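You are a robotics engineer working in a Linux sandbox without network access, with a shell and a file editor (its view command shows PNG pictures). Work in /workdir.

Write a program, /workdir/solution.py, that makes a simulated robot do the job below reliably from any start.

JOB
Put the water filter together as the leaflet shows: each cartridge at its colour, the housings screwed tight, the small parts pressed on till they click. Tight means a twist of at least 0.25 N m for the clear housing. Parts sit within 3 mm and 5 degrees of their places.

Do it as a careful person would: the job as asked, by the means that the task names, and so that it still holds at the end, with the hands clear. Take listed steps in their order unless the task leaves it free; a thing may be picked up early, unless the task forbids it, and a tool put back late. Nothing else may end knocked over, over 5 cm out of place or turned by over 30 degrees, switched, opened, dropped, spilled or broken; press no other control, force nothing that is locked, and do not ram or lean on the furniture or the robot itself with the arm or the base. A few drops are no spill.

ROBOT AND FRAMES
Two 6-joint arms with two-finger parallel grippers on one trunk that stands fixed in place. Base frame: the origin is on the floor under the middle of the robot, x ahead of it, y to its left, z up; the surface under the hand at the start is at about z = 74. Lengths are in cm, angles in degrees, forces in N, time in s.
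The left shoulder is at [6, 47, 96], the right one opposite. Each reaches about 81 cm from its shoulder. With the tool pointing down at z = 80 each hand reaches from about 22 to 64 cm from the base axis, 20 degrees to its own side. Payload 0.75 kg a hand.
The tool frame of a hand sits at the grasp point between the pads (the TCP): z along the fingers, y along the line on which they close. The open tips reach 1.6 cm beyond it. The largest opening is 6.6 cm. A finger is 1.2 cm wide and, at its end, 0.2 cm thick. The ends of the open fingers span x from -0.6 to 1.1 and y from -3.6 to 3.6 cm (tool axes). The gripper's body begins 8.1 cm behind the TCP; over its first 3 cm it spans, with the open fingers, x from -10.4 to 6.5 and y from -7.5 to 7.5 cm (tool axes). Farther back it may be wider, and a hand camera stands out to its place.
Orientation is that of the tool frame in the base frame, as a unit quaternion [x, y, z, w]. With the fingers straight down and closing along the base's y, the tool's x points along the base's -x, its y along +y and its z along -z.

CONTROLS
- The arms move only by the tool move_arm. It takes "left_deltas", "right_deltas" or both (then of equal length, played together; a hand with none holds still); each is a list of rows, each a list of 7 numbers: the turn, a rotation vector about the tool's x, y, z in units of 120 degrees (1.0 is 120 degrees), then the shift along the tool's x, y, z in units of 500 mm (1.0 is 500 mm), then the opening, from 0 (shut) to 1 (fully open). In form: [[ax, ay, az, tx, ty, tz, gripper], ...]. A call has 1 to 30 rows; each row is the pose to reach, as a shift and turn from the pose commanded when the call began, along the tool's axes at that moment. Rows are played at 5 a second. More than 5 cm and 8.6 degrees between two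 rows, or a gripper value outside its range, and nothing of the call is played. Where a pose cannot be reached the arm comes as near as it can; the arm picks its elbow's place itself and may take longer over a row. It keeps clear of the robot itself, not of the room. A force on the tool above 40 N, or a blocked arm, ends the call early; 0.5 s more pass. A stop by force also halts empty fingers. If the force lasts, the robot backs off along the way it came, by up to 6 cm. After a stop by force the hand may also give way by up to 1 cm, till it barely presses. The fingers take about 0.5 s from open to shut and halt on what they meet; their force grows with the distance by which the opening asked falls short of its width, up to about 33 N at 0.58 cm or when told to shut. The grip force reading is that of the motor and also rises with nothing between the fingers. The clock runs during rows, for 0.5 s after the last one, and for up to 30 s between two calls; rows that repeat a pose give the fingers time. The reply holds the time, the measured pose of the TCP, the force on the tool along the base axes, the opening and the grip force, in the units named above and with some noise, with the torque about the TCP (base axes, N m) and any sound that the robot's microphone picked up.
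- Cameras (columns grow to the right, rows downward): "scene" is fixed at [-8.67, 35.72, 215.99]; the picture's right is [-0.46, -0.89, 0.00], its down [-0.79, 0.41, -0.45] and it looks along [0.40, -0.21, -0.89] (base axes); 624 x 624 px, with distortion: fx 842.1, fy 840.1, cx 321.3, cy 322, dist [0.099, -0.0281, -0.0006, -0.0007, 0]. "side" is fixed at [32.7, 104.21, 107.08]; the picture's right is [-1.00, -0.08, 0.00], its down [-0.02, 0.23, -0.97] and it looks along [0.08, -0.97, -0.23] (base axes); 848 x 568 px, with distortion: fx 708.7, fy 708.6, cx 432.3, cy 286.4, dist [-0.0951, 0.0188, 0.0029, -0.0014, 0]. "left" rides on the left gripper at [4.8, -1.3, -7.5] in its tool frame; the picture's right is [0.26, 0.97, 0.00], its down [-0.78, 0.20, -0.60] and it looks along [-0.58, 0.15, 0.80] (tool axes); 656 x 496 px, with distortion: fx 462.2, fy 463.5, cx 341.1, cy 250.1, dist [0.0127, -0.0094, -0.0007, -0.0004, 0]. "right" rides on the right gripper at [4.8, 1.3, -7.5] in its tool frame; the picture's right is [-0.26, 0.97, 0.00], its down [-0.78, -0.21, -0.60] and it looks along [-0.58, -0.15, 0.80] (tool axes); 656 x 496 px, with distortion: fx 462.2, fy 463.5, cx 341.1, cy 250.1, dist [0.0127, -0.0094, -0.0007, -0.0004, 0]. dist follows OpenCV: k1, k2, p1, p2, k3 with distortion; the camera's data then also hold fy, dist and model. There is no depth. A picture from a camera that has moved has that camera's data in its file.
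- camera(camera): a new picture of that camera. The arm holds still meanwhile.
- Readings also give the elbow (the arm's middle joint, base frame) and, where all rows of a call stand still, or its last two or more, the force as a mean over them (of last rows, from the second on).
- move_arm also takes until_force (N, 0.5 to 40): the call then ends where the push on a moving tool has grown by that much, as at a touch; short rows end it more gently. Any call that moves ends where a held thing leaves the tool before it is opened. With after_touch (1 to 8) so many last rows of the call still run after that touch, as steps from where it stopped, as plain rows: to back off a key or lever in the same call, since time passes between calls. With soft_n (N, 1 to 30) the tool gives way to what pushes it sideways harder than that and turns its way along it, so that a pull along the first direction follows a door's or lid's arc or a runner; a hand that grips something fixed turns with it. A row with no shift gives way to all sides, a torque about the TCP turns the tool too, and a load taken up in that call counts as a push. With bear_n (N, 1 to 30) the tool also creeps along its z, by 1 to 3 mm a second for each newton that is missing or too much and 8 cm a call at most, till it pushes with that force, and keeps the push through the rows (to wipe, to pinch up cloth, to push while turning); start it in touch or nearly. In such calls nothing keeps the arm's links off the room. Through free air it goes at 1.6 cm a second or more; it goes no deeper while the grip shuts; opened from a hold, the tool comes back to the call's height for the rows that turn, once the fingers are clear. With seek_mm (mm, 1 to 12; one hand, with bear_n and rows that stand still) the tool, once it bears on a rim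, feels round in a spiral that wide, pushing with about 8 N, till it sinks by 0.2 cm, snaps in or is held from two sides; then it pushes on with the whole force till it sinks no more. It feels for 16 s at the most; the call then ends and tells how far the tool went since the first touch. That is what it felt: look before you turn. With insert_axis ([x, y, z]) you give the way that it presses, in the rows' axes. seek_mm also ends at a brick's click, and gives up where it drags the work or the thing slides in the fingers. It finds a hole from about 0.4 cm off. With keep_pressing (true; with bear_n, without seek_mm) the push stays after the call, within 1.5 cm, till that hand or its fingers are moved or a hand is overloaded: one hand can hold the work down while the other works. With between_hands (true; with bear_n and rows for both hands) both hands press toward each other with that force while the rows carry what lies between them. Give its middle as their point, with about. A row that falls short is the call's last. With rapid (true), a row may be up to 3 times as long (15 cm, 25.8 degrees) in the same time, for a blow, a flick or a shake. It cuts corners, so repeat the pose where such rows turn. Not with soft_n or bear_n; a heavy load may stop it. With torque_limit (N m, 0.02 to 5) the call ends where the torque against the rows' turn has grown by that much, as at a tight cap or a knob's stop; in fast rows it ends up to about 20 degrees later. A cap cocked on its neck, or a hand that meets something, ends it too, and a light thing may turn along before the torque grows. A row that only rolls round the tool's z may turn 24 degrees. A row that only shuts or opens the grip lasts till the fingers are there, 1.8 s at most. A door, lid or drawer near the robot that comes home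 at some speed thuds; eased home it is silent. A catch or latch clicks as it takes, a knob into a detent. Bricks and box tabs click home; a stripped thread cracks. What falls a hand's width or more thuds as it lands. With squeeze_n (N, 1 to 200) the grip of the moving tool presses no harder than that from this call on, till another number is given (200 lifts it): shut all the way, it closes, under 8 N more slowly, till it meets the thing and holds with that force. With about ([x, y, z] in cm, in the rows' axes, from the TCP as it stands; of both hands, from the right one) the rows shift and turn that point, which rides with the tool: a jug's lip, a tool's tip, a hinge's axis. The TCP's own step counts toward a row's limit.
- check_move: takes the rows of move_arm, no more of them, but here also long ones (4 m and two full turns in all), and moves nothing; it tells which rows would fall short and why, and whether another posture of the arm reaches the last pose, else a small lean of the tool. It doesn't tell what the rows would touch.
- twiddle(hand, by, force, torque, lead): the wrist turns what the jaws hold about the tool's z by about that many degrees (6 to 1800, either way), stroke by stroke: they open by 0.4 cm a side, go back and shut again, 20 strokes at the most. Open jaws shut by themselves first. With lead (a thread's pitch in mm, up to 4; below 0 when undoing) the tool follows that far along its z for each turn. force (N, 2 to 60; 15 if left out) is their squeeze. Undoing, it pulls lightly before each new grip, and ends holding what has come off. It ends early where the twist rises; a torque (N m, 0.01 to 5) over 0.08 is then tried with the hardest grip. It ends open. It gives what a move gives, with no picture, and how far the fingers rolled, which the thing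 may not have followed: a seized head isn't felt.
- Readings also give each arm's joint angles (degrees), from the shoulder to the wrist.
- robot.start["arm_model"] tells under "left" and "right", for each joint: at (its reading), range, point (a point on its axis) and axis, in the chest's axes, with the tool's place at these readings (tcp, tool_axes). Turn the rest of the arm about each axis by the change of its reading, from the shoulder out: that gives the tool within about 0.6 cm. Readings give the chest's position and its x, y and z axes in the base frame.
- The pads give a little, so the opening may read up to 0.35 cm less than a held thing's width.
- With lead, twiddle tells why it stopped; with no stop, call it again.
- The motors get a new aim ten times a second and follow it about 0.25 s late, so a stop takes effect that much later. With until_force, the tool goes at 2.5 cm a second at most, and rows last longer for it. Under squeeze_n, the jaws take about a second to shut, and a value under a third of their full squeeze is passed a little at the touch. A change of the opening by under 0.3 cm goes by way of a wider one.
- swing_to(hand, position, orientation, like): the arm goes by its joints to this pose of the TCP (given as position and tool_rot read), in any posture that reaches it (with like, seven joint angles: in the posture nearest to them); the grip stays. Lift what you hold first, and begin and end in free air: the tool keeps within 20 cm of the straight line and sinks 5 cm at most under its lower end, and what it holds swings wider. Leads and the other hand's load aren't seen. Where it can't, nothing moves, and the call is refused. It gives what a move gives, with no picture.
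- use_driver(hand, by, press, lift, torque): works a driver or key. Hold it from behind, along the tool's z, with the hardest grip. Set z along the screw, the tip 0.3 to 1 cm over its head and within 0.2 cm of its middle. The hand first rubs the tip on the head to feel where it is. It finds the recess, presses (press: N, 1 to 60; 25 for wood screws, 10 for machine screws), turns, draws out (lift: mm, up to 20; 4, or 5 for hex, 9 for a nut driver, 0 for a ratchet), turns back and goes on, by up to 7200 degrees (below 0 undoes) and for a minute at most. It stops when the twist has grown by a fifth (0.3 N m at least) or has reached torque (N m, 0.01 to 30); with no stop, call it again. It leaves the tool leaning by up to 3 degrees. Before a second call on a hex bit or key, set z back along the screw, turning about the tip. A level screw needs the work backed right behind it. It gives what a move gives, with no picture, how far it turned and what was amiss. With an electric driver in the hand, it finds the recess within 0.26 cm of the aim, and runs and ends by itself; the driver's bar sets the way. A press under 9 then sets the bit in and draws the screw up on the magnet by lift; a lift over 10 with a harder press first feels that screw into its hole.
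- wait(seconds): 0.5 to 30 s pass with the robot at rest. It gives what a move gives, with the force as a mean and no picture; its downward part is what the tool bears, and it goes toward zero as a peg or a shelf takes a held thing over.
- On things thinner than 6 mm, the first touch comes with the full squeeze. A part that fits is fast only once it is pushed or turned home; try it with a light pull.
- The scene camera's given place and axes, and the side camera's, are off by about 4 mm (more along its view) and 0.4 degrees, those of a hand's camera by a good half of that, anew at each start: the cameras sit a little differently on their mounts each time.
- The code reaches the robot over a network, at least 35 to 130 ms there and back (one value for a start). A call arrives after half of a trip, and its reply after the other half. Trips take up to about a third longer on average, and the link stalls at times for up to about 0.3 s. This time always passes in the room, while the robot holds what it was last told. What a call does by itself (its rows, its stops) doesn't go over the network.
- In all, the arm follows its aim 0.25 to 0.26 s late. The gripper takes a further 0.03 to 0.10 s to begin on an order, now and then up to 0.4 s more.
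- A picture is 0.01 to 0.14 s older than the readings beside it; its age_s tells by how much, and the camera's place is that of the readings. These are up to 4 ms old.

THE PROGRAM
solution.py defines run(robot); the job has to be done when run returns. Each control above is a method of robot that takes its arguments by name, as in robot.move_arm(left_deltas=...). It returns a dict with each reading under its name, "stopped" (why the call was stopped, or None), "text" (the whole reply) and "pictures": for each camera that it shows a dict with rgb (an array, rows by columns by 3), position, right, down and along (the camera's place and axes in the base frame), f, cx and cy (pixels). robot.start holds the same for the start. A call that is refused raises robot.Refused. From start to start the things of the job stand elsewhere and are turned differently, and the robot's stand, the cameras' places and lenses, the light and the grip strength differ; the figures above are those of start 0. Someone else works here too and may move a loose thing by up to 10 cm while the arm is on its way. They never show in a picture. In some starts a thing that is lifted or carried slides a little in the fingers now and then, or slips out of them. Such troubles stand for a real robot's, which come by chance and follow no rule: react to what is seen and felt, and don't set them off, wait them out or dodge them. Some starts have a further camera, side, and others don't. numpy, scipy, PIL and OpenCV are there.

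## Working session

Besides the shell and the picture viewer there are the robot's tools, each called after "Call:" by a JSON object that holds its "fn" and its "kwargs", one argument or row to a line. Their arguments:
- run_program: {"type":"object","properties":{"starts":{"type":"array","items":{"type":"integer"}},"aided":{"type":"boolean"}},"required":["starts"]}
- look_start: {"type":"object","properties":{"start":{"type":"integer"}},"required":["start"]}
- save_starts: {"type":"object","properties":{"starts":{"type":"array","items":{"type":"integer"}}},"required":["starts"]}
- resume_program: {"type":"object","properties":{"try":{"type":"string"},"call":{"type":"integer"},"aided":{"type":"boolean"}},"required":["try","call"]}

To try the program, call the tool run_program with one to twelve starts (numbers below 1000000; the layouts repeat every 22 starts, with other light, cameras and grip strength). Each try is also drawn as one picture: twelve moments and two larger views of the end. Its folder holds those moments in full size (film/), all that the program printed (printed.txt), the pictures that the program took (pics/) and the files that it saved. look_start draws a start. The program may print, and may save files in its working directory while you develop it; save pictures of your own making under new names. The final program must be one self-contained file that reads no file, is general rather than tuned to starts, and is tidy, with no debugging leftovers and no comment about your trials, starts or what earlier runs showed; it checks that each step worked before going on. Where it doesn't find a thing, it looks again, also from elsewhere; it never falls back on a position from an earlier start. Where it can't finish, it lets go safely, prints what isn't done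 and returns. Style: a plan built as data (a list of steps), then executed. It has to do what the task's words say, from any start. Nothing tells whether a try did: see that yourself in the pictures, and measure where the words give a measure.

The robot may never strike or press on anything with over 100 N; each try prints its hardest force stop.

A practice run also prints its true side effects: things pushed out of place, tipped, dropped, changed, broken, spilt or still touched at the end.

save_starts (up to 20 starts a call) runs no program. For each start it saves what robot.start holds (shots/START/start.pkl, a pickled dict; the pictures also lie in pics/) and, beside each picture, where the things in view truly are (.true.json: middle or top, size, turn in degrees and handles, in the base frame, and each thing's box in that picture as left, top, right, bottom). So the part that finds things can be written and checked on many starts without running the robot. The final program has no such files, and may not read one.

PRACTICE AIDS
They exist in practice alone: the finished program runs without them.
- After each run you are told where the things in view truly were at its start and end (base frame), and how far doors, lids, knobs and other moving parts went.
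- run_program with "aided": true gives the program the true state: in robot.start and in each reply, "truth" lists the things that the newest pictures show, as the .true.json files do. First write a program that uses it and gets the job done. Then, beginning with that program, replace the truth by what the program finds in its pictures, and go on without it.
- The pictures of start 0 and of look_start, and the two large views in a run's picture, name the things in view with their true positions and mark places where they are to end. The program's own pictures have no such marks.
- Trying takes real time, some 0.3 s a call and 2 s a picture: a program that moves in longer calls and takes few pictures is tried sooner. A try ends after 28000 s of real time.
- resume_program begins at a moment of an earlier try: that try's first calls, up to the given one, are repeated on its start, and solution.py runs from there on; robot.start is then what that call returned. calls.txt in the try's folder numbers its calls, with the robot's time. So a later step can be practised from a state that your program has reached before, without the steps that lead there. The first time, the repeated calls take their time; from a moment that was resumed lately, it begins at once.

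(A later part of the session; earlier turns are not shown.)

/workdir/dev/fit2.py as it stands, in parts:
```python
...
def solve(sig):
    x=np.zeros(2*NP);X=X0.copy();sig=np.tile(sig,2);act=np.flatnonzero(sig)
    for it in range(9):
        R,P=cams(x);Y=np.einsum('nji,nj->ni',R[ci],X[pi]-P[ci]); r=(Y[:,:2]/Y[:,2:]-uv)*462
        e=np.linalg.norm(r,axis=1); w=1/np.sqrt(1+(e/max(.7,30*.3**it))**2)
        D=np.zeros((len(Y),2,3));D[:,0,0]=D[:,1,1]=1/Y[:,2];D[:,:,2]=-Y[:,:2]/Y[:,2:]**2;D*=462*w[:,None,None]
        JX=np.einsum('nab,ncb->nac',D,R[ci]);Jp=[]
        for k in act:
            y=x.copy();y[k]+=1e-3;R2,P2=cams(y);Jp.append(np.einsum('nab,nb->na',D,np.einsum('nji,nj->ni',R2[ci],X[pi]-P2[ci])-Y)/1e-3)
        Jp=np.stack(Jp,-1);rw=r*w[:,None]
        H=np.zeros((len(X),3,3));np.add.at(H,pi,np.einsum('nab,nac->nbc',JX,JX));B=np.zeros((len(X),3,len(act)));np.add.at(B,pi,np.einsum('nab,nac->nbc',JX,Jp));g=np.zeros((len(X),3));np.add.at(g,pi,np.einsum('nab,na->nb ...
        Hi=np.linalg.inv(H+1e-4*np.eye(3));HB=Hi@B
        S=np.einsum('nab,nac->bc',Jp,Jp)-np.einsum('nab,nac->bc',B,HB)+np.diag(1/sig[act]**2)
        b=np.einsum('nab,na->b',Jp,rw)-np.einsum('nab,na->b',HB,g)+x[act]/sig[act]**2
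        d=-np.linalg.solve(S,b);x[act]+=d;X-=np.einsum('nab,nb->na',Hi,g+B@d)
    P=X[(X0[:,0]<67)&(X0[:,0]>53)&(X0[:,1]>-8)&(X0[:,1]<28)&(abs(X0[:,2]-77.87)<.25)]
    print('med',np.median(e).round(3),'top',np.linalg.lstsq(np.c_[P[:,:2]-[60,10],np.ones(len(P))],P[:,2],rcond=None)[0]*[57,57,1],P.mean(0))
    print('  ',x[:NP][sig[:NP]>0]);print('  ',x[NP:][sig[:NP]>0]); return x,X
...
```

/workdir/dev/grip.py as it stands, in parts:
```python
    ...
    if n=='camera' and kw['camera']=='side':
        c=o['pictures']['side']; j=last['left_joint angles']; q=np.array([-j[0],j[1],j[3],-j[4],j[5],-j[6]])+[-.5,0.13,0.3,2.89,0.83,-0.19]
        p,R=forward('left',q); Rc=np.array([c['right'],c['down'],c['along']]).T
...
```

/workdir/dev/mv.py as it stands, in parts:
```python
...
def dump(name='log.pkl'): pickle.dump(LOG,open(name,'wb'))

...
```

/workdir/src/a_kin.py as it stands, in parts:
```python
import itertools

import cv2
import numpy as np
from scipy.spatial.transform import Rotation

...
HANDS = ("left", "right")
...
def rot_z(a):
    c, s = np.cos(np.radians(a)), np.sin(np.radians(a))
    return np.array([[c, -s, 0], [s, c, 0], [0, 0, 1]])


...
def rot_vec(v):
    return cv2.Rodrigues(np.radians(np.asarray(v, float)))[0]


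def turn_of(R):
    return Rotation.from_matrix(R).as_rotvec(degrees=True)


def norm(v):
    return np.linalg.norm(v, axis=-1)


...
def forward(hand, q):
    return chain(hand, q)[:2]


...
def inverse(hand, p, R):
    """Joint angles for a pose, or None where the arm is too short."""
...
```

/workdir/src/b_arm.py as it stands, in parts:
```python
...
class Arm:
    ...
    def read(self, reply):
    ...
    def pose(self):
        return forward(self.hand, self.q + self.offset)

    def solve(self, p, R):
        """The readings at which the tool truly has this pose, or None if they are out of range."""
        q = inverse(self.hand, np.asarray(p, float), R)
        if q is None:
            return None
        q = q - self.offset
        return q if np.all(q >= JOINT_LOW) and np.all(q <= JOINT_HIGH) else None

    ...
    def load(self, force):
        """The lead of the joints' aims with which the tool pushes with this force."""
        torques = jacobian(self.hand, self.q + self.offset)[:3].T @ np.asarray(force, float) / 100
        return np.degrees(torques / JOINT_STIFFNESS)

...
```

Call:
{"fn": "run_program", "kwargs": {
  "starts": [1,2,8,9,11],
  "aided": true
}}

```text
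start 1: the program ran to its end; ended at 53 s after 41 calls; force stops 0; side effects: none; picture: runs/012_start1/film.png
truly, at the start (base frame, cm): filter base middle [57.2, -1.4, 76.7], turned -90.0 degrees; red seal middle [49.2, 36.3, 75.8], turned 90.0 degrees; sediment cartridge middle [37.5, 16.4, 77.9], turned 95.0 degrees; blue end cap middle [49.6, 21.7, 75.1], turned -154.0 degrees; red seal middle [58.2, 36.4, 75.8], turned 90.0 degrees; carbon cartridge middle [64.8, 22.3, 77.9], turned 19.0 degrees; blue end cap middle [44.6, -10.5, 75.1], turned -127.0 degrees; red seal middle [67.2, 36.5, 75.8], turned 90.0 degrees; mineral cartridge middle [67.9, 6.4, 77.9], turned 82.0 degrees; blue end cap middle [31.1, 3.6, 75.1], turned -44.0 degrees; clear housing middle [33.6, -19.2, 78.8], turned -138.0 degrees; clear housing middle [55.6, -33.6, 78.8], turned 34.0 degrees; clear housing middle [76.3, -32.1, 78.8], turned -122.0 degrees; swan neck spout middle [45.4, -36.4, 81.8], turned 146.0 degrees; flow knob middle [57.2, -25.6, 75.2], turned 5.0 degrees; green inlet elbow middle [33.0, -7.0, 75.5], turned 91.0 degrees
truly, at the end (base frame, cm): filter base middle [57.2, -1.4, 76.7], turned -90.0 degrees; red seal middle [49.2, 36.3, 75.8], turned 90.0 degrees; sediment cartridge middle [37.5, 16.4, 77.9], turned 95.0 degrees; blue end cap middle [49.6, 21.7, 75.1], turned -154.0 degrees; red seal middle [58.2, 36.4, 75.8], turned 90.0 degrees; carbon cartridge middle [64.8, 22.3, 77.9], turned 19.0 degrees; blue end cap middle [44.6, -10.5, 75.1], turned -127.0 degrees; red seal middle [67.2, 36.5, 75.8], turned 90.0 degrees; mineral cartridge middle [67.9, 6.4, 77.9], turned 82.0 degrees; blue end cap middle [31.1, 3.6, 75.1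], turned -44.0 degrees; clear housing middle [33.6, -19.2, 78.8], turned -138.0 degrees; clear housing middle [55.6, -33.6, 78.8], turned 34.0 degrees; clear housing middle [76.3, -32.1, 78.8], turned -122.0 degrees; swan neck spout middle [45.4, -36.4, 81.8], turned 146.0 degrees; flow knob middle [57.2, -25.6, 75.2], turned 5.0 degrees; green inlet elbow middle [33.0, -7.0, 75.5], turned 91.0 degrees

start 2: the program ran to its end; ended at 55 s after 41 calls; force stops 0; side effects: none; picture: runs/012_start2/film.png
truly, at the start (base frame, cm): filter base middle [60.6, 8.5, 76.7], turned 92.0 degrees; red seal middle [43.5, 42.8, 75.8], turned 95.0 degrees; sediment cartridge middle [38.2, 27.2, 77.9], turned -34.0 degrees; blue end cap middle [71.7, 38.2, 75.1], turned 19.0 degrees; red seal middle [52.4, 43.5, 75.8], turned 95.0 degrees; carbon cartridge middle [49.5, 30.6, 77.9], turned 111.0 degrees; blue end cap middle [44.8, 12.8, 75.2], turned -169.0 degrees; red seal middle [61.4, 44.3, 75.8], turned 95.0 degrees; mineral cartridge middle [60.6, 32.7, 77.9], turned 157.0 degrees; blue end cap middle [43.7, -16.2, 75.1], turned -64.0 degrees; clear housing middle [48.0, -25.5, 78.8], turned -67.0 degrees; clear housing middle [55.4, -14.3, 78.8], turned 92.0 degrees; clear housing middle [61.1, -24.8, 78.8], turned -169.0 degrees; swan neck spout middle [45.2, 2.5, 81.8], turned 134.0 degrees; flow knob middle [68.4, -18.2, 75.2], turned 112.0 degrees; green inlet elbow middle [44.2, -7.8, 75.5], turned 180.0 degrees
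truly, at the end (base frame, cm): filter base middle [60.6, 8.5, 76.7], turned 92.0 degrees; red seal middle [43.5, 42.8, 75.8], turned 95.0 degrees; sediment cartridge middle [38.2, 27.2, 77.9], turned -34.0 degrees; blue end cap middle [71.7, 38.2, 75.1], turned 19.0 degrees; red seal middle [52.4, 43.5, 75.8], turned 95.0 degrees; carbon cartridge middle [49.5, 30.6, 77.9], turned 111.0 degrees; blue end cap middle [44.8, 12.8, 75.2], turned -169.0 degrees; red seal middle [61.4, 44.3, 75.8], turned 95.0 degrees; mineral cartridge middle [60.6, 32.7, 77.9], turned 157.0 degrees; blue end cap middle [43.7, -16.2, 75.1], turned -64.0 degrees; clear housing middle [48.0, -25.5, 78.8], turned -67.0 degrees; clear housing middle [55.4, -14.3, 78.8], turned 92.0 degrees; clear housing middle [61.1, -24.8, 78.8], turned -169.0 degrees; swan neck spout middle [45.2, 2.5, 81.8], turned 134.0 degrees; flow knob middle [68.4, -18.2, 75.2], turned 112.0 degrees; green inlet elbow middle [44.2, -7.8, 75.5], turned 180.0 degrees

start 8: the program ran to its end; ended at 52 s after 39 calls; force stops 0; side effects: none; picture: runs/012_start8/film.png
truly, at the start (base frame, cm): filter base middle [59.7, 8.9, 76.7], turned -87.0 degrees; red seal middle [45.4, 43.5, 75.8], turned 103.0 degrees; sediment cartridge middle [45.7, 32.7, 77.9], turned 94.0 degrees; blue end cap middle [26.8, 18.9, 75.1], turned 26.0 degrees; red seal middle [54.2, 45.5, 75.8], turned 103.0 degrees; carbon cartridge middle [52.3, 32.6, 77.9], turned -121.0 degrees; blue end cap middle [29.0, 10.3, 75.1], turned 48.0 degrees; red seal middle [63.0, 47.5, 75.8], turned 103.0 degrees; mineral cartridge middle [65.5, 33.3, 77.9], turned 160.0 degrees; blue end cap middle [36.8, 25.8,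 75.1], turned 152.0 degrees; clear housing middle [45.4, -12.6, 78.8], turned 107.0 degrees; clear housing middle [55.2, -18.4, 78.8], turned -16.0 degrees; clear housing middle [63.6, -15.4, 78.8], turned -173.0 degrees; swan neck spout middle [52.2, -28.4, 81.8], turned 84.0 degrees; flow knob middle [37.3, 1.0, 75.2], turned -69.0 degrees; green inlet elbow middle [40.5, -20.6, 75.5], turned 151.0 degrees
truly, at the end (base frame, cm): filter base middle [59.7, 8.9, 76.7], turned -87.0 degrees; red seal middle [45.4, 43.5, 75.8], turned 103.0 degrees; sediment cartridge middle [45.7, 32.7, 77.9], turned 94.0 degrees; blue end cap middle [26.8, 18.9, 75.1], turned 26.0 degrees; red seal middle [54.2, 45.5, 75.8], turned 103.0 degrees; carbon cartridge middle [52.3, 32.6, 77.9], turned -121.0 degrees; blue end cap middle [29.0, 10.3, 75.1], turned 48.0 degrees; red seal middle [63.0, 47.5, 75.8], turned 103.0 degrees; mineral cartridge middle [65.5, 33.3, 77.9], turned 160.0 degrees; blue end cap middle [36.8, 25.8, 75.1], turned 152.0 degrees; clear housing middle [45.4, -12.6, 78.8], turned 107.0 degrees; clear housing middle [55.2, -18.4, 78.8], turned -16.0 degrees; clear housing middle [63.6, -15.4, 78.8], turned -173.0 degrees; swan neck spout middle [52.2, -28.4, 81.8], turned 84.0 degrees; flow knob middle [37.3, 1.0, 75.2], turned -69.0 degrees; green inlet elbow middle [40.5, -20.6, 75.5], turned 151.0 degrees

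start 9: the program ran to its end; ended at 56 s after 41 calls; force stops 0; side effects: none; picture: runs/012_start9/film.png
truly, at the start (base frame, cm): filter base middle [64.7, -12.1, 76.7], turned -90.0 degrees; red seal middle [52.6, 23.0, 75.8], turned 100.0 degrees; sediment cartridge middle [30.0, 0.2, 77.9], turned 80.0 degrees; blue end cap middle [52.4, -32.8, 75.1], turned -91.0 degrees; red seal middle [61.5, 24.5, 75.8], turned 100.0 degrees; carbon cartridge middle [58.5, 12.9, 77.9], turned -145.0 degrees; blue end cap middle [33.4, 10.4, 75.1], turned 32.0 degrees; red seal middle [70.4, 26.0, 75.8], turned 100.0 degrees; mineral cartridge middle [65.9, 12.3, 77.9], turned -90.0 degrees; blue end cap middle [38.9, -0.6, 75.1], turned -103.0 degrees; clear housing middle [38.2, -31.9, 78.8], turned 154.0 degrees; clear housing middle [52.1, -47.7, 78.8], turned -20.0 degrees; clear housing middle [63.2, -38.2, 78.8], turned -40.0 degrees; swan neck spout middle [40.3, -43.7, 81.8], turned 102.0 degrees; flow knob middle [51.7, -20.1, 75.2], turned 85.0 degrees; green inlet elbow middle [40.8, -9.8, 75.5], turned 92.0 degrees
truly, at the end (base frame, cm): filter base middle [64.7, -12.1, 76.7], turned -90.0 degrees; red seal middle [52.6, 23.0, 75.8], turned 100.0 degrees; sediment cartridge middle [30.0, 0.2, 77.9], turned 80.0 degrees; blue end cap middle [52.4, -32.8, 75.1], turned -91.0 degrees; red seal middle [61.5, 24.5, 75.8], turned 100.0 degrees; carbon cartridge middle [58.5, 12.9, 77.9], turned -145.0 degrees; blue end cap middle [33.4, 10.4, 75.1], turned 32.0 degrees; red seal middle [70.4, 26.0, 75.8], turned 100.0 degrees; mineral cartridge middle [65.9, 12.3, 77.9], turned -90.0 degrees; blue end cap middle [38.9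, -0.6, 75.1], turned -103.0 degrees; clear housing middle [38.2, -31.9, 78.8], turned 154.0 degrees; clear housing middle [52.1, -47.7, 78.8], turned -20.0 degrees; clear housing middle [63.2, -38.2, 78.8], turned -40.0 degrees; swan neck spout middle [40.3, -43.7, 81.8], turned 102.0 degrees; flow knob middle [51.7, -20.1, 75.2], turned 85.0 degrees; green inlet elbow middle [40.8, -9.8, 75.5], turned 92.0 degrees

start 11: the program ran to its end; ended at 56 s after 41 calls; force stops 0; side effects: none; picture: runs/012_start11/film.png
truly, at the start (base frame, cm): filter base middle [65.7, 15.9, 76.7], turned -94.0 degrees; red seal middle [44.7, 51.8, 75.8], turned 77.0 degrees; sediment cartridge middle [37.8, 31.0, 77.9], turned 67.0 degrees; blue end cap middle [43.2, 8.0, 75.1], turned 89.0 degrees; red seal middle [53.4, 49.8, 75.8], turned 77.0 degrees; carbon cartridge middle [57.9, 37.9, 77.9], turned 66.0 degrees; blue end cap middle [42.0, 18.0, 75.1], turned 170.0 degrees; red seal middle [62.2, 47.9, 75.8], turned 77.0 degrees; mineral cartridge middle [69.4, 38.8, 77.9], turned -145.0 degrees; blue end cap middle [48.8, 37.0, 75.1], turned 155.0 degrees; clear housing middle [55.0, -20.0, 78.8], turned 104.0 degrees; clear housing middle [58.8, -10.5, 78.8], turned 90.0 degrees; clear housing middle [65.4, -19.0, 78.8], turned -20.0 degrees; swan neck spout middle [29.3, -2.5, 81.8], turned -112.0 degrees; flow knob middle [49.8, 7.2, 75.2], turned 25.0 degrees; green inlet elbow middle [36.2, 16.4, 75.5], turned 170.0 degrees
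truly, at the end (base frame, cm): filter base middle [65.7, 15.9, 76.7], turned -94.0 degrees; red seal middle [44.7, 51.8, 75.8], turned 77.0 degrees; sediment cartridge middle [37.8, 31.0, 77.9], turned 67.0 degrees; blue end cap middle [43.2, 8.0, 75.1], turned 89.0 degrees; red seal middle [53.4, 49.8, 75.8], turned 77.0 degrees; carbon cartridge middle [57.9, 37.9, 77.9], turned 66.0 degrees; blue end cap middle [42.0, 18.0, 75.1], turned 170.0 degrees; red seal middle [62.2, 47.9, 75.8], turned 77.0 degrees; mineral cartridge middle [69.4, 38.8, 77.9], turned -145.0 degrees; blue end cap middle [48.8, 37.0, 75.1], turned 155.0 degrees; clear housing middle [55.0, -20.0, 78.8], turned 104.0 degrees; clear housing middle [58.8, -10.5, 78.8], turned 90.0 degrees; clear housing middle [65.4, -19.0, 78.8], turned -20.0 degrees; swan neck spout middle [29.3, -2.5, 81.8], turned -112.0 degrees; flow knob middle [49.8, 7.2, 75.2], turned 25.0 degrees; green inlet elbow middle [36.2, 16.4, 75.5], turned 170.0 degrees
```

```bash
cd /workdir; python3 - <<'E'
import sys,pickle,numpy as np,glob,cv2
exec(open('/workdir/src/a_kin.py').read())
np.set_printoptions(precision=3,suppress=True,linewidth=200)
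for r in sorted(glob.glob('runs/01[12]_*')):
    D=pickle.load(open(r+'/D.pkl','rb'))
    for h in HANDS:
        P=[];Rs=[]
        for n,c,q,o in D:
            if n!=h: continue
            p,R=forward(h,q); Rc=np.array([c['right'],c['down'],c['along']]).T
            P.append(R.T@(c['position']-p)); Rs.append(R.T@Rc)
        Ro=Rotation.from_matrix(Rs); m=Ro.mean()
        print(r[5:],h[0],np.mean(P,0),np.std(P,0),m.as_rotvec(degrees=True),(Ro*m.inv()).as_rotvec(degrees=True).std(0))
D=pickle.load(open('runs/012_start9/D.pkl','rb'))
out=[]
for h in HANDS:
    I=np.array([c['rgb'] for n,c,q,o in D if n==h]).astype(float); m=np.sort(I,0)[-3:].mean(0)
    out.append(np.clip((m/255)**.5*280,0,255).astype(np.uint8)[...,::-1])
cv2.imwrite('pics/s.png',np.hstack(out))
E
```

```text
011_start0 l [ 4.754 -1.328 -7.575] [0.028 0.018 0.013] [-31.23  -23.931  72.409] [0.041 0.051 0.042]
011_start0 r [ 4.752  1.206 -7.607] [0.048 0.045 0.021] [-25.797 -33.438 100.84 ] [0.044 0.028 0.017]
012_start1 l [ 4.77  -1.227 -7.56 ] [0.031 0.022 0.012] [-31.159 -23.969  72.344] [0.038 0.022 0.042]
012_start1 r [ 4.743  1.337 -7.592] [0.024 0.028 0.027] [-25.739 -33.37  100.848] [0.014 0.029 0.039]
012_start11 l [ 4.768 -1.335 -7.569] [0.027 0.032 0.037] [-31.197 -23.94   72.355] [0.116 0.07  0.07 ]
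012_start11 r [ 4.726  1.19  -7.604] [0.041 0.038 0.03 ] [-25.723 -33.419 100.811] [0.047 0.022 0.042]
012_start2 l [ 4.692 -1.275 -7.545] [0.016 0.041 0.051] [-31.145 -23.973  72.371] [0.059 0.049 0.067]
012_start2 r [ 4.666  1.249 -7.565] [0.023 0.062 0.022] [-25.749 -33.41  100.894] [0.034 0.022 0.039]
012_start8 l [ 4.804 -1.243 -7.556] [0.017 0.026 0.019] [-31.191 -24.147  72.347] [0.088 0.051 0.058]
012_start8 r [ 4.796  1.307 -7.595] [0.017 0.033 0.023] [-25.545 -33.474 100.78 ] [0.031 0.078 0.043]
012_start9 l [ 4.797 -1.253 -7.592] [0.024 0.032 0.006] [-31.256 -23.95   72.436] [0.034 0.046 0.027]
012_start9 r [ 4.806  1.303 -7.621] [0.018 0.041 0.023] [-25.782 -33.457 100.827] [0.065 0.034 0.056]
```

View /workdir/pics/s.png

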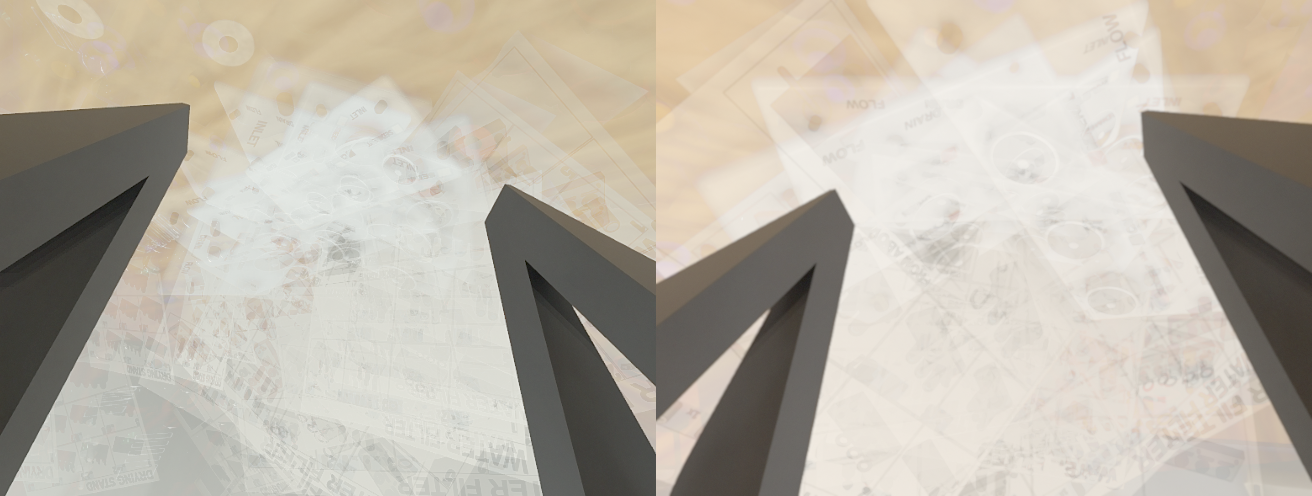

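```bash
cd /workdir; cat > src/c_view.py <<'E'


# ---------------------------------------------------------------- pictures

class View:
    """A picture, its lens and the pose of its camera."""

    def __init__(self, picture):
        self.rgb = picture["rgb"]
        self.focal = np.array([picture["f"], picture.get("fy", picture["f"])])
        self.centre = np.array([picture["cx"], picture["cy"]])
        self.dist = np.array(picture.get("dist", np.zeros(5)), float)
        self.p = np.array(picture["position"], float)
        u, _, vt = np.linalg.svd(np.array([picture["right"], picture["down"], picture["along"]]).T)
        self.R = u @ vt
        self.size = np.array(self.rgb.shape[1::-1])
        self.clear = np.ones(self.rgb.shape[:2], np.float32)  # 0 where the fingers hide the room
        self.white = np.full(3, np.percentile(self.rgb, 97))

    def project(self, points):
        c = (np.asarray(points) - self.p) @ self.R
        xy = np.clip(c[..., :2] / np.maximum(c[..., 2:], 0.05), -1.6, 1.6)
        x, y, r = xy[..., 0], xy[..., 1], (xy ** 2).sum(-1)
        k1, k2, p1, p2, _ = self.dist
        s = 1 + k1 * r + k2 * r * r
        bent = np.stack([x * s + 2 * p1 * x * y + p2 * (r + 2 * x * x),
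                         y * s + p1 * (r + 2 * y * y) + 2 * p2 * x * y], -1)
        return bent * self.focal + self.centre

    def slopes(self, pixels):
        K = np.array([[self.focal[0], 0, self.centre[0]], [0, self.focal[1], self.centre[1]], [0, 0, 1]])
        return cv2.undistortPoints(np.asarray(pixels, float).reshape(-1, 1, 2), K, self.dist).reshape(-1, 2)

    def rays(self, pixels):
        xy = self.slopes(pixels)
        d = np.c_[xy, np.ones(len(xy))] @ self.R.T
        return d / norm(d)[:, None]

    def at_height(self, pixels, z):
        d = self.rays(pixels)
        return self.p + d * ((z - self.p[2]) / d[:, 2])[:, None]

    def sample(self, image, pixels):
        """The image's values at these pixels; zero outside it."""
        flat = np.asarray(pixels, np.float32).reshape(-1, 2)
        padded = np.resize(flat, (len(flat) // 500 + 1, 500, 2))
        values = cv2.remap(image, padded, None, cv2.INTER_LINEAR)
        return values.reshape(-1, *image.shape[2:])[:len(flat)].reshape(*pixels.shape[:-1], *image.shape[2:])

    @functools.cached_property
    def tones(self):
        """The picture with the white of the filter's base as 1."""
        return cv2.GaussianBlur((self.rgb / self.white).astype(np.float32), (0, 0), 0.7)

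    def normals(self, points, tangents):
        """Pixels of points on edges, and the directions across those edges."""
        pixels = self.project(points)
        t = self.project(points + 0.01 * tangents) - pixels
        return pixels, t[:, ::-1] * [1, -1] / (norm(t)[:, None] + 1e-9)

    def edges(self, pixels, across, reach, image=None, masked=True):
        """How far along `across` the best edge lies from each pixel, and how clear it is (0 to 1)."""
        steps = np.arange(-reach - 1.5, reach + 1.6, 0.5)
        spots = pixels[:, None] + across[:, None] * steps[:, None]
        profile = self.sample(self.tones if image is None else image, spots)
        change = norm(profile[:, 4:] - profile[:, :-4])
        peak = (change[:, 1:-1] >= change[:, :-2]) & (change[:, 1:-1] > change[:, 2:])
        worth = peak * np.sqrt(change[:, 1:-1]) * np.exp(-0.7 * (steps[3:-3] / reach) ** 2)
        rows, best = np.arange(len(pixels)), worth.argmax(1)
        a, b, c = (change[rows, best + k] for k in range(3))
        found = steps[3:-3][best] + 0.25 * (a - c) / np.minimum(a - 2 * b + c, -1e-6) * peak[rows, best]
        seen = self.sample(self.clear if masked else np.ones_like(self.clear), spots).min(1) > 0.99
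        return found, peak[rows, best] * seen * np.clip(b / 0.08 - 0.25, 0, 1)


def refine(misses, weights, x, home, spread, scale, rounds=3):
    """Robust least squares: the misses are in pixels; x stays within about `spread` of `home`."""
    for _ in range(rounds):
        r = misses(x)
        J = np.array([(misses(x + 1e-3 * e) - r) / 1e-3 for e in np.eye(len(x))]).T
        w = weights / (1 + (r / scale) ** 2) ** 2
        information = J.T @ (J * w[:, None]) + np.diag(1 / spread ** 2)
        x = x - np.linalg.solve(information, J.T @ (w * r) + (x - home) / spread ** 2)
    return x, information
E
cat > src/d_calib.py <<'E'


# ---------------------------------------------------------------- hand cameras and calibration

FINGER_TIP = (0.6, 0.2, 1.6)  # half its width, its thickness and its place along the tool's z
FINGER_ROOT = (2.9, 2.4, -4.8)


def finger_corners(opening, side):
    """Corners of one finger in the tool frame, indexed by end, edge (-x, +x) and face (inner, outer)."""
    return np.array([[[(edge * half, side * (opening / 2 + face * thick), z) for face in (0, 1)]
                      for edge in (-1, 1)] for half, thick, z in (FINGER_TIP, FINGER_ROOT)])


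def moved_by(pose, x):
    """A pose shifted by x[:3] and turned by x[3:], both along its parent's axes."""
    return pose[0] + x[:3], rot_vec(x[3:6]) @ pose[1]


class HandCamera:
    """The camera on one gripper: where it is said to sit in the tool frame, and where it truly does."""

    def __init__(self, arm):
        self.arm = arm
        self.said = self.mount = self.white = None

    def snap(self):
        view = View(self.arm.robot.camera(camera=self.arm.hand)["pictures"][self.arm.hand])
        view.opening, view.q, view.as_read = self.arm.opening, self.arm.q, (view.p, view.R)
        return view

    def look(self):
        view = self.snap()
        self.read_joints(view)
        self.place(view)
        return view

    def read_joints(self, view):
        """The joint readings at the moment of the picture."""
        R = view.as_read[1] @ self.said[1].T
        q = inverse(self.arm.hand, view.as_read[0] - R @ self.said[0], R)
        if q is not None and np.abs(q - view.q).max() < 3:
            view.q = q

    def place(self, view):
        """Gives the view its true pose and masks the fingers."""
        p, R = view.tool = forward(self.arm.hand, view.q + self.arm.offset)
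        view.p, view.R, view.white = p + R @ self.mount[0], R @ self.mount[1], self.white
        hidden = np.zeros(view.clear.shape, np.uint8)
        for side in (-1, 1):
            tip, root = finger_corners(view.opening, side).reshape(2, 4, 3)
            pixels = view.project(p + np.linspace(tip, root, 12).reshape(-1, 3) @ R.T)
            cv2.fillConvexPoly(hidden, cv2.convexHull(pixels.round().astype(np.int32)), 1)
        view.clear = 1 - cv2.dilate(hidden, np.ones((7, 7), np.uint8)).astype(np.float32)

    def find_fingers(self, views):
        """Finds the mount from the outline of the open fingers, which stands still while the room changes."""
        tools = [forward(self.arm.hand, view.q) for view in views]
        self.said = (np.mean([R.T @ (v.as_read[0] - p) for v, (p, R) in zip(views, tools)], 0),
                     Rotation.from_matrix([R.T @ v.as_read[1] for v, (_, R) in zip(views, tools)]).mean().as_matrix())
        view = copy.copy(views[0])
        self.white = view.white
        image = (np.mean([v.rgb for v in views], 0) / view.white).astype(np.float32)
        points, tangents = [], []
        for side in (-1, 1):
            c = finger_corners(view.opening, side)
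            for a, b, low, high in ((c[0, 0, 0], c[0, 1, 0], 0.2, 0.8), (c[0, 0, 0], c[1, 0, 0], 0.04, 0.5),
                                    (c[0, 1, 1], c[1, 1, 1], 0.04, 0.35)):
                points += [a + (b - a) * t for t in np.linspace(low, high, 12)]
                tangents += [b - a] * 12
        points, tangents, x = np.array(points), np.array(tangents), np.zeros(6)

        def pixels_at(x):
            view.p, view.R = moved_by(self.said, x)
            return view.project(points)

        for reach in (30, 16, 8, 4, 2):
            pixels_at(x)
            pixels, across = view.normals(points, tangents)
            found, weights = view.edges(pixels, across, reach, cv2.GaussianBlur(image, (0, 0), 1) * 0.5, False)
            x, information = refine(lambda x: ((pixels_at(x) - pixels) * across).sum(1) - found, weights * 0.5,
                                    x, np.zeros(6), np.repeat([0.2, 0.25], 3), reach / 2)
        self.mount = moved_by(self.said, x)
        self.debug = (found, weights, x, pixels, across)
        return information


def track_features(views):
    """Spots seen in several views: for each sighting its view, its spot and its ray's slopes."""
    sift, slopes, looks = cv2.SIFT_create(1200, contrastThreshold=0.02), [], []
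    for view in views:
        grey = cv2.cvtColor(view.rgb, cv2.COLOR_RGB2GRAY)
        grey = np.clip(grey * (230 / np.percentile(grey, 98)), 0, 255).astype(np.uint8)
        spots, look = sift.detectAndCompute(grey, cv2.erode(view.clear, np.ones((15, 15))).astype(np.uint8))
        slopes.append(view.slopes([s.pt for s in spots]) if spots else np.zeros((0, 2)))
        looks.append(np.sqrt(look / look.sum(1, keepdims=True)) if spots else np.zeros((0, 128)))
    first = np.r_[0, np.cumsum([len(s) for s in slopes])]
    links = []
    for i, j in itertools.combinations([k for k, s in enumerate(slopes) if len(s) > 20], 2):
        gap = 2 - 2 * looks[i] @ looks[j].T
        nearest = np.partition(gap, 1, axis=1)
        a = np.flatnonzero(nearest[:, 0] < 0.55 * nearest[:, 1])
        b = gap[a].argmin(1)
        if len(a) >= 20:
            agree = cv2.findEssentialMat(slopes[i][a], slopes[j][b], np.eye(3), cv2.RANSAC, 0.999, 0.002)[1]
            links += list(np.c_[first[i] + a, first[j] + b][agree.ravel() > 0])
    graph = coo_matrix((np.ones(len(links)), np.array(links).T), shape=(first[-1],) * 2)
    spot = connected_components(graph, directed=False)[1]
    seen_by = np.repeat(np.arange(len(views)), np.diff(first))
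    count = np.bincount(spot)
    keep = ((count >= 3) & (count == np.bincount(np.unique(np.c_[spot, seen_by], axis=0)[:, 0])))[spot]
    return seen_by[keep], np.unique(spot[keep], return_inverse=True)[1], np.vstack(slopes)[keep]


def sum_by(index, values):
    total = np.zeros((index.max() + 1, *values.shape[1:]))
    np.add.at(total, index, values)
    return total


def calibrate(cameras, tours):
    """Finds the joints' zero errors and the cameras' mounts with which all views agree; gives the miss in pixels."""
    prior = block_diag(*[block_diag(np.diag(1 / np.array([1, 1, 1, 4, 4, 4]) ** 2.0), camera.find_fingers(tour))
                         for camera, tour in zip(cameras, tours)])
    for camera, tour in zip(cameras, tours):
        for view in tour:
            camera.read_joints(view)
            camera.place(view)
    views = [view for tour in tours for view in tour]
    seen_by, spot, slopes = track_features(views)

    def poses(x):
        found = []
        for camera, tour, y in zip(cameras, tours, x.reshape(-1, 12)):
            at, turned = moved_by(camera.mount, y[6:])
            found += [(p + R @ at, R @ turned) for p, R in (forward(camera.arm.hand, v.q + y[:6]) for v in tour)]
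        return (np.array(part)[seen_by] for part in zip(*found))

    x = np.zeros(len(prior))
    p, R = poses(x)
    d = np.einsum("nij,nj->ni", R, np.c_[slopes, np.ones(len(slopes))])
    away = np.eye(3) - d[:, :, None] * d[:, None] / (d ** 2).sum(1)[:, None, None]
    points = np.linalg.solve(sum_by(spot, away) + 1e-4 * np.eye(3), sum_by(spot, away @ p[..., None]))[..., 0]
    for round_ in range(12):
        p, R = poses(x)
        c = np.einsum("nji,nj->ni", R, points[spot] - p)
        depth = np.maximum(c[:, 2:], 5)
        r = (c[:, :2] / depth - slopes) * 460
        w = 0.3 * (c[:, 2] > 8) / np.sqrt(1 + (norm(r) / max(0.7, 30 * 0.5 ** round_)) ** 2)
        D = np.concatenate([np.eye(2) / depth[..., None], -(c[:, :2] / depth ** 2)[..., None]], 2)
        D *= 460 * w[:, None, None]
        Jp = D @ R.transpose(0, 2, 1)
        Jx = D @ np.stack([np.einsum("nji,nj->ni", R2, points[spot] - p2) - c
                           for p2, R2 in (poses(x + 1e-3 * e) for e in np.eye(len(x)))], -1) / 1e-3
        JpT, rw = Jp.transpose(0, 2, 1), (r * w[:, None])[..., None]
        own = np.linalg.inv(sum_by(spot, JpT @ Jp) + 1e-3 * np.eye(3))
        mixed, pull = sum_by(spot, JpT @ Jx), sum_by(spot, JpT @ rw)
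        S = np.einsum("nab,nac->bc", Jx, Jx) - np.einsum("nab,nac->bc", mixed, own @ mixed) + prior
        g = np.einsum("nab,nac->b", Jx, rw) - np.einsum("nab,nac->b", mixed, own @ pull) + prior @ x
        step = -np.linalg.solve(S, g)
        x, points = x + step, points - (own @ (pull + (mixed @ step)[..., None]))[..., 0]
    for camera, tour, y in zip(cameras, tours, x.reshape(-1, 12)):
        camera.arm.offset, camera.mount = y[:6], moved_by(camera.mount, y[6:])
        camera.dbg2 = (y, points, np.bincount(seen_by), np.sqrt(np.diag(np.linalg.inv(S))))
        for view in tour:
            camera.place(view)
    return np.median(norm(r))
E
python3 - <<'E'
s=open('/workdir/src/a_kin.py').read()
s=s.replace("import itertools\n","import copy\nimport functools\nimport itertools\n").replace("from scipy.spatial","from scipy.linalg import block_diag\nfrom scipy.sparse import coo_matrix\nfrom scipy.sparse.csgraph import connected_components\nfrom scipy.spatial")
open('/workdir/src/a_kin.py','w').write(s)
E
cat > dev/all.py <<'E'
# development only: loads the source parts into this module
import glob as _g, pickle, time, sys, json, types
for _f in sorted(_g.glob('/workdir/src/*.py')): exec(compile(open(_f).read(),_f,'exec'))
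np.set_printoptions(precision=2,suppress=True,linewidth=220)
def tour(run):
    D=pickle.load(open(run+'/D.pkl','rb')); cams=[];tours=[]
    for h in HANDS:
        a=types.SimpleNamespace(hand=h,offset=np.zeros(6)); cams.append(HandCamera(a)); T=[]
        for n,c,q,o in D:
            if n==h: v=View(c); v.opening,v.q,v.as_read=o,q,(v.p,v.R); T.append(v)
        tours.append(T)
    return cams,tours,View(D[0][1]),D[0][3]
RUNS=sorted(_g.glob('/workdir/runs/01[12]_*'))
E
python3 - <<'E'
import sys; sys.path.insert(0,'/workdir/dev')
from all import *
for r in RUNS[:6]:
    cams,tours,_,_=tour(r)
    for c,t in zip(cams,tours):
        c.find_fingers(t); f,w,x,_,_=c.debug
        print(r[-8:],x,f.reshape(6,12)[:,[1,10]].ravel().round(1),w.sum().round())
E
```

```text
1_start0 [-0.19  0.06 -0.11 -0.02 -0.06 -0.  ] [ 1.6  0.3 -1.8 -2.  -2.  -2.  -2.1  0.3 -1.6 -1.5 -0.5  1.7] 32.0
1_start0 [-0.23 -0.23  0.12  0.08 -0.03 -0.02] [ 2.  -0.1  1.  -0.2  0.9  1.2 -1.  -0.3 -0.3 -0.3 -2.   0. ] 31.0
2_start1 [ 0.   -0.21 -0.01  0.08 -0.01  0.  ] [ 0.6  0.  -0.6 -2.2  1.  -2.   2.1 -0.  -0.8 -0.5  0.1 -2. ] 31.0
2_start1 [-0.31 -0.15  0.12  0.03 -0.05  0.01] [ 1.6  0.   1.  -2.   0.7 -0.  -1.2 -0.   0.2  0.3 -2.   0.5] 30.0
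_start11 [ 0.04  0.04 -0.12 -0.02 -0.01 -0.  ] [ 1.1  0.  -1.9 -0.6 -2.   0.1 -2.2  0.2  0.1  1.4 -1.   0.9] 30.0
_start11 [ 0.08  0.31  0.25 -0.1   0.05 -0.04] [-2.  -0.1  0.7 -0.4  0.4 -1.2 -1.1  0.1  1.7 -2.  -1.7 -1.6] 29.0
2_start2 [ 0.22  0.15 -0.04 -0.04  0.04 -0.05] [ 0.7 -0.1 -0.9 -0.5 -2.   1.7 -1.2 -0.1 -1.4  1.8 -2.   0.5] 33.0
2_start2 [-0.18 -0.22  0.24  0.06 -0.01 -0.01] [ 0.9  1.6  0.6 -1.4 -1.3 -2.  -2.   0.1 -1.2 -1.9 -2.1 -2. ] 21.0
2_start8 [ 0.03  0.01 -0.01 -0.   -0.    0.  ] [ 0.9 -0.1  0.   0.5 -2.  -2.   2.1  0.3 -1.1 -2.  -1.4  1.6] 33.0
2_start8 [-0.16 -0.11  0.31  0.    0.    0.02] [ 2.2 -0.1  2.1  0.8  1.6 -0.9 -1.3 -0.  -0.8 -2.  -2.  -0.8] 30.0
2_start9 [-0.3  -0.04  0.44  0.06 -0.01 -0.  ] [ 1.2  0.   1.6 -2.  -2.  -1.5 -2.  -0.1  1.2  0.4  0.2 -0.7] 30.0
2_start9 [-0.1   0.11  0.24 -0.05  0.01 -0.01] [-2.  -0.   1.8 -2.   0.9 -1.3 -1.1 -0.  -2.  -0.5 -2.  -2. ] 31.0
```

```bash
cd /workdir; cat > dev/fingers.py <<'E'
import sys; sys.path.insert(0,'/workdir/dev')
from all import *
import all as A
from scipy.optimize import least_squares
DATA=[]
for r in RUNS:
    cams,tours,_,_=tour(r)
    def ff(self,views,o=HandCamera.find_fingers):
        o(self,views); self.mount=self.said; return np.diag(1/np.repeat([.2,.25],3)**2)
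    for c in cams: c.find_fingers=types.MethodType(ff,c)
    t=time.process_time(); m=calibrate(cams,tours); 
    print(r[-8:],'miss %.2f t %.1f'%(m,time.process_time()-t),len(cams[0].dbg2[1]),cams[0].dbg2[2])
    for c,T in zip(cams,tours):
        print('   ',c.dbg2[0])
        v=copy.copy(T[0]); img=(np.mean([u.rgb for u in T],0)/v.white).astype(np.float32)
        g=cv2.GaussianBlur(img.mean(2),(0,0),1); mask=(g<.27).astype(np.uint8); L={}
        for cn in cv2.findContours(mask,cv2.RETR_EXTERNAL,cv2.CHAIN_APPROX_NONE)[0]:
            if len(cn)<400: continue
            P=cv2.approxPolyDP(cv2.convexHull(cn),4,True)[:,0].astype(float); I=P[(P[:,0]>20)&(P[:,0]<636)&(P[:,1]<470)]
            side=-1 if P[:,0].mean()<328 else 1
            if len(I)!=2: print('skip',I); continue
            I=I[np.argsort(I[:,1])]; ia,ib=[np.flatnonzero((P==i).all(1))[0] for i in I]; n=len(P)
            nb=lambda i,j:[k%n for k in(i-1,i+1) if k%n!=j][0]
            for k,(a,b,lo,hi) in enumerate(((I[0],I[1],.25,.75),(I[1],P[nb(ib,ia)],.05,.85),(I[0],P[nb(ia,ib)],.08,.85))):
                px=a+(b-a)*np.linspace(lo,hi,12)[:,None]; nn=np.tile((b-a)[::-1]*[1,-1]/norm(b-a),(12,1))
                f,w=v.edges(px,nn,6,cv2.GaussianBlur(img,(0,0),1),False); L[side,k]=v.slopes(px+nn*f[:,None])
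        DATA.append((c.arm.hand,c.said,c.dbg2[0],L,v.opening))
    print('   sd',cams[0].dbg2[3][:12])
pickle.dump(DATA,open('/workdir/dev/fingers.pkl','wb'))
E
python3 dev/fingers.py
```

```text
1_start0 miss 0.29 t 6.2 706 [305 342 352 132 197 182 285 287 245 293 325 106 205 140 216 279]
    [-0.82  0.14  0.26  1.56 -0.27 -2.44 -0.12  0.03 -0.17  0.17  0.02 -0.01]
    [-0.1   0.41  0.08 -0.25  1.15 -0.59 -0.11 -0.22 -0.11  0.11 -0.15  0.02]
   sd [0.06 0.12 0.1  0.02 0.06 0.29 0.08 0.07 0.12 0.11 0.08 0.25]
2_start1 miss 0.30 t 10.4 720 [210 279 343 213  98 149  96 199 211 241 282 263 196 103 195 160 173 246]
    [-0.2   0.08 -0.27  0.99  1.99  0.42  0.05 -0.15 -0.13  0.05 -0.08  0.02]
    [-1.21 -0.08 -0.07  3.49  1.21  1.82 -0.14 -0.05  0.01 -0.02 -0.11  0.01]
   sd [0.06 0.14 0.13 0.03 0.07 0.3  0.11 0.08 0.13 0.11 0.09 0.25]
_start11 miss 0.30 t 4.9 961 [363 432 402 304 171 269 200 308 338 330 393 441 472 248 299 238 328 435]
    [ 0.1   0.11 -0.23  1.13  2.15  4.13  0.03  0.1  -0.11  0.18  0.07  0.  ]
    [ 0.43 -0.15  0.16  0.25 -0.58  1.78  0.02  0.23  0.2   0.18 -0.05 -0.02]
   sd [0.07 0.13 0.14 0.03 0.08 0.29 0.09 0.06 0.13 0.09 0.08 0.25]
2_start2 miss 0.29 t 4.8 899 [237 313 360 231 140 205 106 266 203 382 403 481 424 232 295 244 357 410]
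    [-1.16  0.12 -0.08  4.33  0.85 -0.36  0.26  0.14 -0.05 -0.17 -0.11 -0.03]
    [ 0.45 -0.2   0.19 -0.53 -0.03 -0.3  -0.17 -0.38 -0.12 -0.06  0.04  0.04]
   sd [0.06 0.12 0.1  0.02 0.06 0.29 0.08 0.06 0.11 0.1  0.08 0.25]
2_start8 miss 0.31 t 4.2 980 [385 400 387 291 203 253 295 320 372 405 447 413 264 229 217 315 458]
    [ 0.56 -0.06  0.26 -2.76 -0.51 -2.9   0.07  0.02  0.03  0.07  0.18 -0.02]
    [-0.93  0.21  0.38  1.6   0.62  0.01  0.08 -0.12  0.11  0.08  0.    0.02]
   sd [0.06 0.12 0.12 0.02 0.07 0.28 0.08 0.06 0.12 0.1  0.08 0.25]
2_start9 miss 0.31 t 4.8 909 [247 235 285 269 193 223 185 173 283 416 415 355 341 235 327 276 333 389]
    [ 1.5   0.33 -0.02 -4.18  0.75  0.01  0.06 -0.01  0.11 -0.06 -0.46 -0.  ]
    [-0.97  0.4  -0.05  2.93  0.41 -0.58 -0.06  0.05  0.01 -0.14 -0.01 -0.01]
   sd [0.05 0.13 0.11 0.02 0.05 0.29 0.11 0.08 0.14 0.11 0.08 0.25]
```

```bash
cd /workdir; cat > dev/fingers2.py <<'E'
import sys; sys.path.insert(0,'/workdir/dev')
from all import *
from scipy.optimize import least_squares
DATA=pickle.load(open('/workdir/dev/fingers.pkl','rb'))
def res(z,parts=False):
    xm,xp,th,zt,Xm,Xp,TH,gap,lean=z[:9]; out=[];pr=[]
    for i,(h,said,y,L,op) in enumerate(DATA):
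        x=z[9+7*i:16+7*i]; p,R=moved_by(said,x[:6])
        for (side,k),xy in L.items():
            hh=op/2+gap
            a,b=[((-xm,hh,zt),(xp,hh,zt)),((-xm,hh,zt),(-Xm,hh+lean,-4.8)),((xp,hh+th,zt),(Xp,hh+TH,-4.8))][k]
            a,b=(np.array([a,b])*[1,side,1]-p)@R; n=np.cross(a,b); n/=norm(n[:2]); out.append((xy@n[:2]+n[2])*462)
        pb,Rb=moved_by(said,y[6:]); Z=rot_z(x[6]); 
        pr+=[x[:3]/.15,x[3:6]/.25,(Z@pb-p)/[.08,.07,.12],turn_of(Z@Rb@R.T)/[.12,.1,.3]]
    if parts: return np.concatenate(out),np.array(pr)
    return np.concatenate(out+pr+[[(xm-xp)/.02]])
z=np.r_[.6,.6,.2,1.6,2.9,2.9,2.4,0,0,np.zeros(7*len(DATA))]
r=least_squares(res,z,loss='soft_l1'); np.set_printoptions(precision=3); print(r.x[:9]); print(np.sqrt(np.diag(np.linalg.inv(r.jac.T@r.jac)))[:9]); print(r.x[9:].reshape(-1,7)); e,pr=res(r.x,True); print(np.abs(e).mean(),pr.reshape(-1,4,3).std(0),pr.reshape(-1,4,3).mean(0))
E
python3 dev/fingers2.py
```

```text
[0.506 0.515 0.329 2.063 2.887 1.973 3.059 0.2   0.641]
[0.019 0.018 0.086 0.08  0.052 0.05  0.161 0.025 0.024]
[[-0.197  0.034 -0.225  0.209 -0.031 -0.009 -0.007]
 [-0.22  -0.171  0.043  0.089 -0.135 -0.047  0.004]
 [ 0.06  -0.257 -0.097  0.095 -0.095  0.38   0.263]
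 [-0.307 -0.087  0.037 -0.03  -0.108  0.088  0.051]
 [ 0.062 -0.001 -0.232  0.141  0.037  0.123  0.038]
 [ 0.113  0.441  0.194  0.13  -0.019 -0.088  0.016]
 [ 0.294  0.072 -0.117 -0.081 -0.073 -0.089 -0.122]
 [-0.009 -0.285 -0.301 -0.074  0.038  0.197  0.215]
 [ 0.047 -0.082 -0.112 -0.102  0.155  0.046 -0.038]
 [-0.14  -0.053  0.238 -0.093  0.01   0.051  0.13 ]
 [-0.252 -0.119  0.409 -0.011 -0.401  0.087 -0.036]
 [-0.074  0.171  0.158 -0.143 -0.023 -0.068  0.043]]
0.1139219061015698 [[1.132 1.259 1.389]
 [0.445 0.515 0.521]
 [1.603 1.44  1.153]
 [0.645 0.298 0.274]] [[-0.346 -0.186 -0.003]
 [ 0.043 -0.215  0.224]
 [ 0.598  0.025 -0.145]
 [ 0.18  -0.008 -0.025]]
```

```bash
cd /workdir; python3 - <<'E'
import cv2,numpy as np
ims=[cv2.imread(f'/workdir/runs/008_start3/pics/{n}.png') for n in('007_left','009_left','011_left','116_right','118_right','121_right')]
ims=[np.clip((im/255.)**.5*270,0,255).astype(np.uint8) for im in ims]
cv2.imwrite('/workdir/pics/s.png',cv2.resize(np.vstack([np.hstack(ims[:3]),np.hstack(ims[3:])]),None,fx=.85,fy=.85,interpolation=cv2.INTER_AREA))
import pickle
L=pickle.load(open('runs/008_start3/log.pkl','rb'))
print([(i,o.get('left_opening'),o.get('right_opening'),'pic' in o) for i,o in enumerate(L[:14])])
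E
```

```text
[(0, 6.61, 6.62, False), (1, 6.61, 6.62, False), (2, 6.61, 6.62, False), (3, 6.61, 6.62, False), (4, 6.61, 6.62, False), (5, 6.61, 6.62, True), (6, 4.03, 6.62, False), (7, 4.03, 6.62, True), (8, 2.01, 6.62, False), (9, 2.01, 6.62, True), (10, 0.0, 6.62, False), (11, 0.0, 6.62, True), (12, 0.0, 6.62, False), (13, 0.0, 6.62, False)]
```

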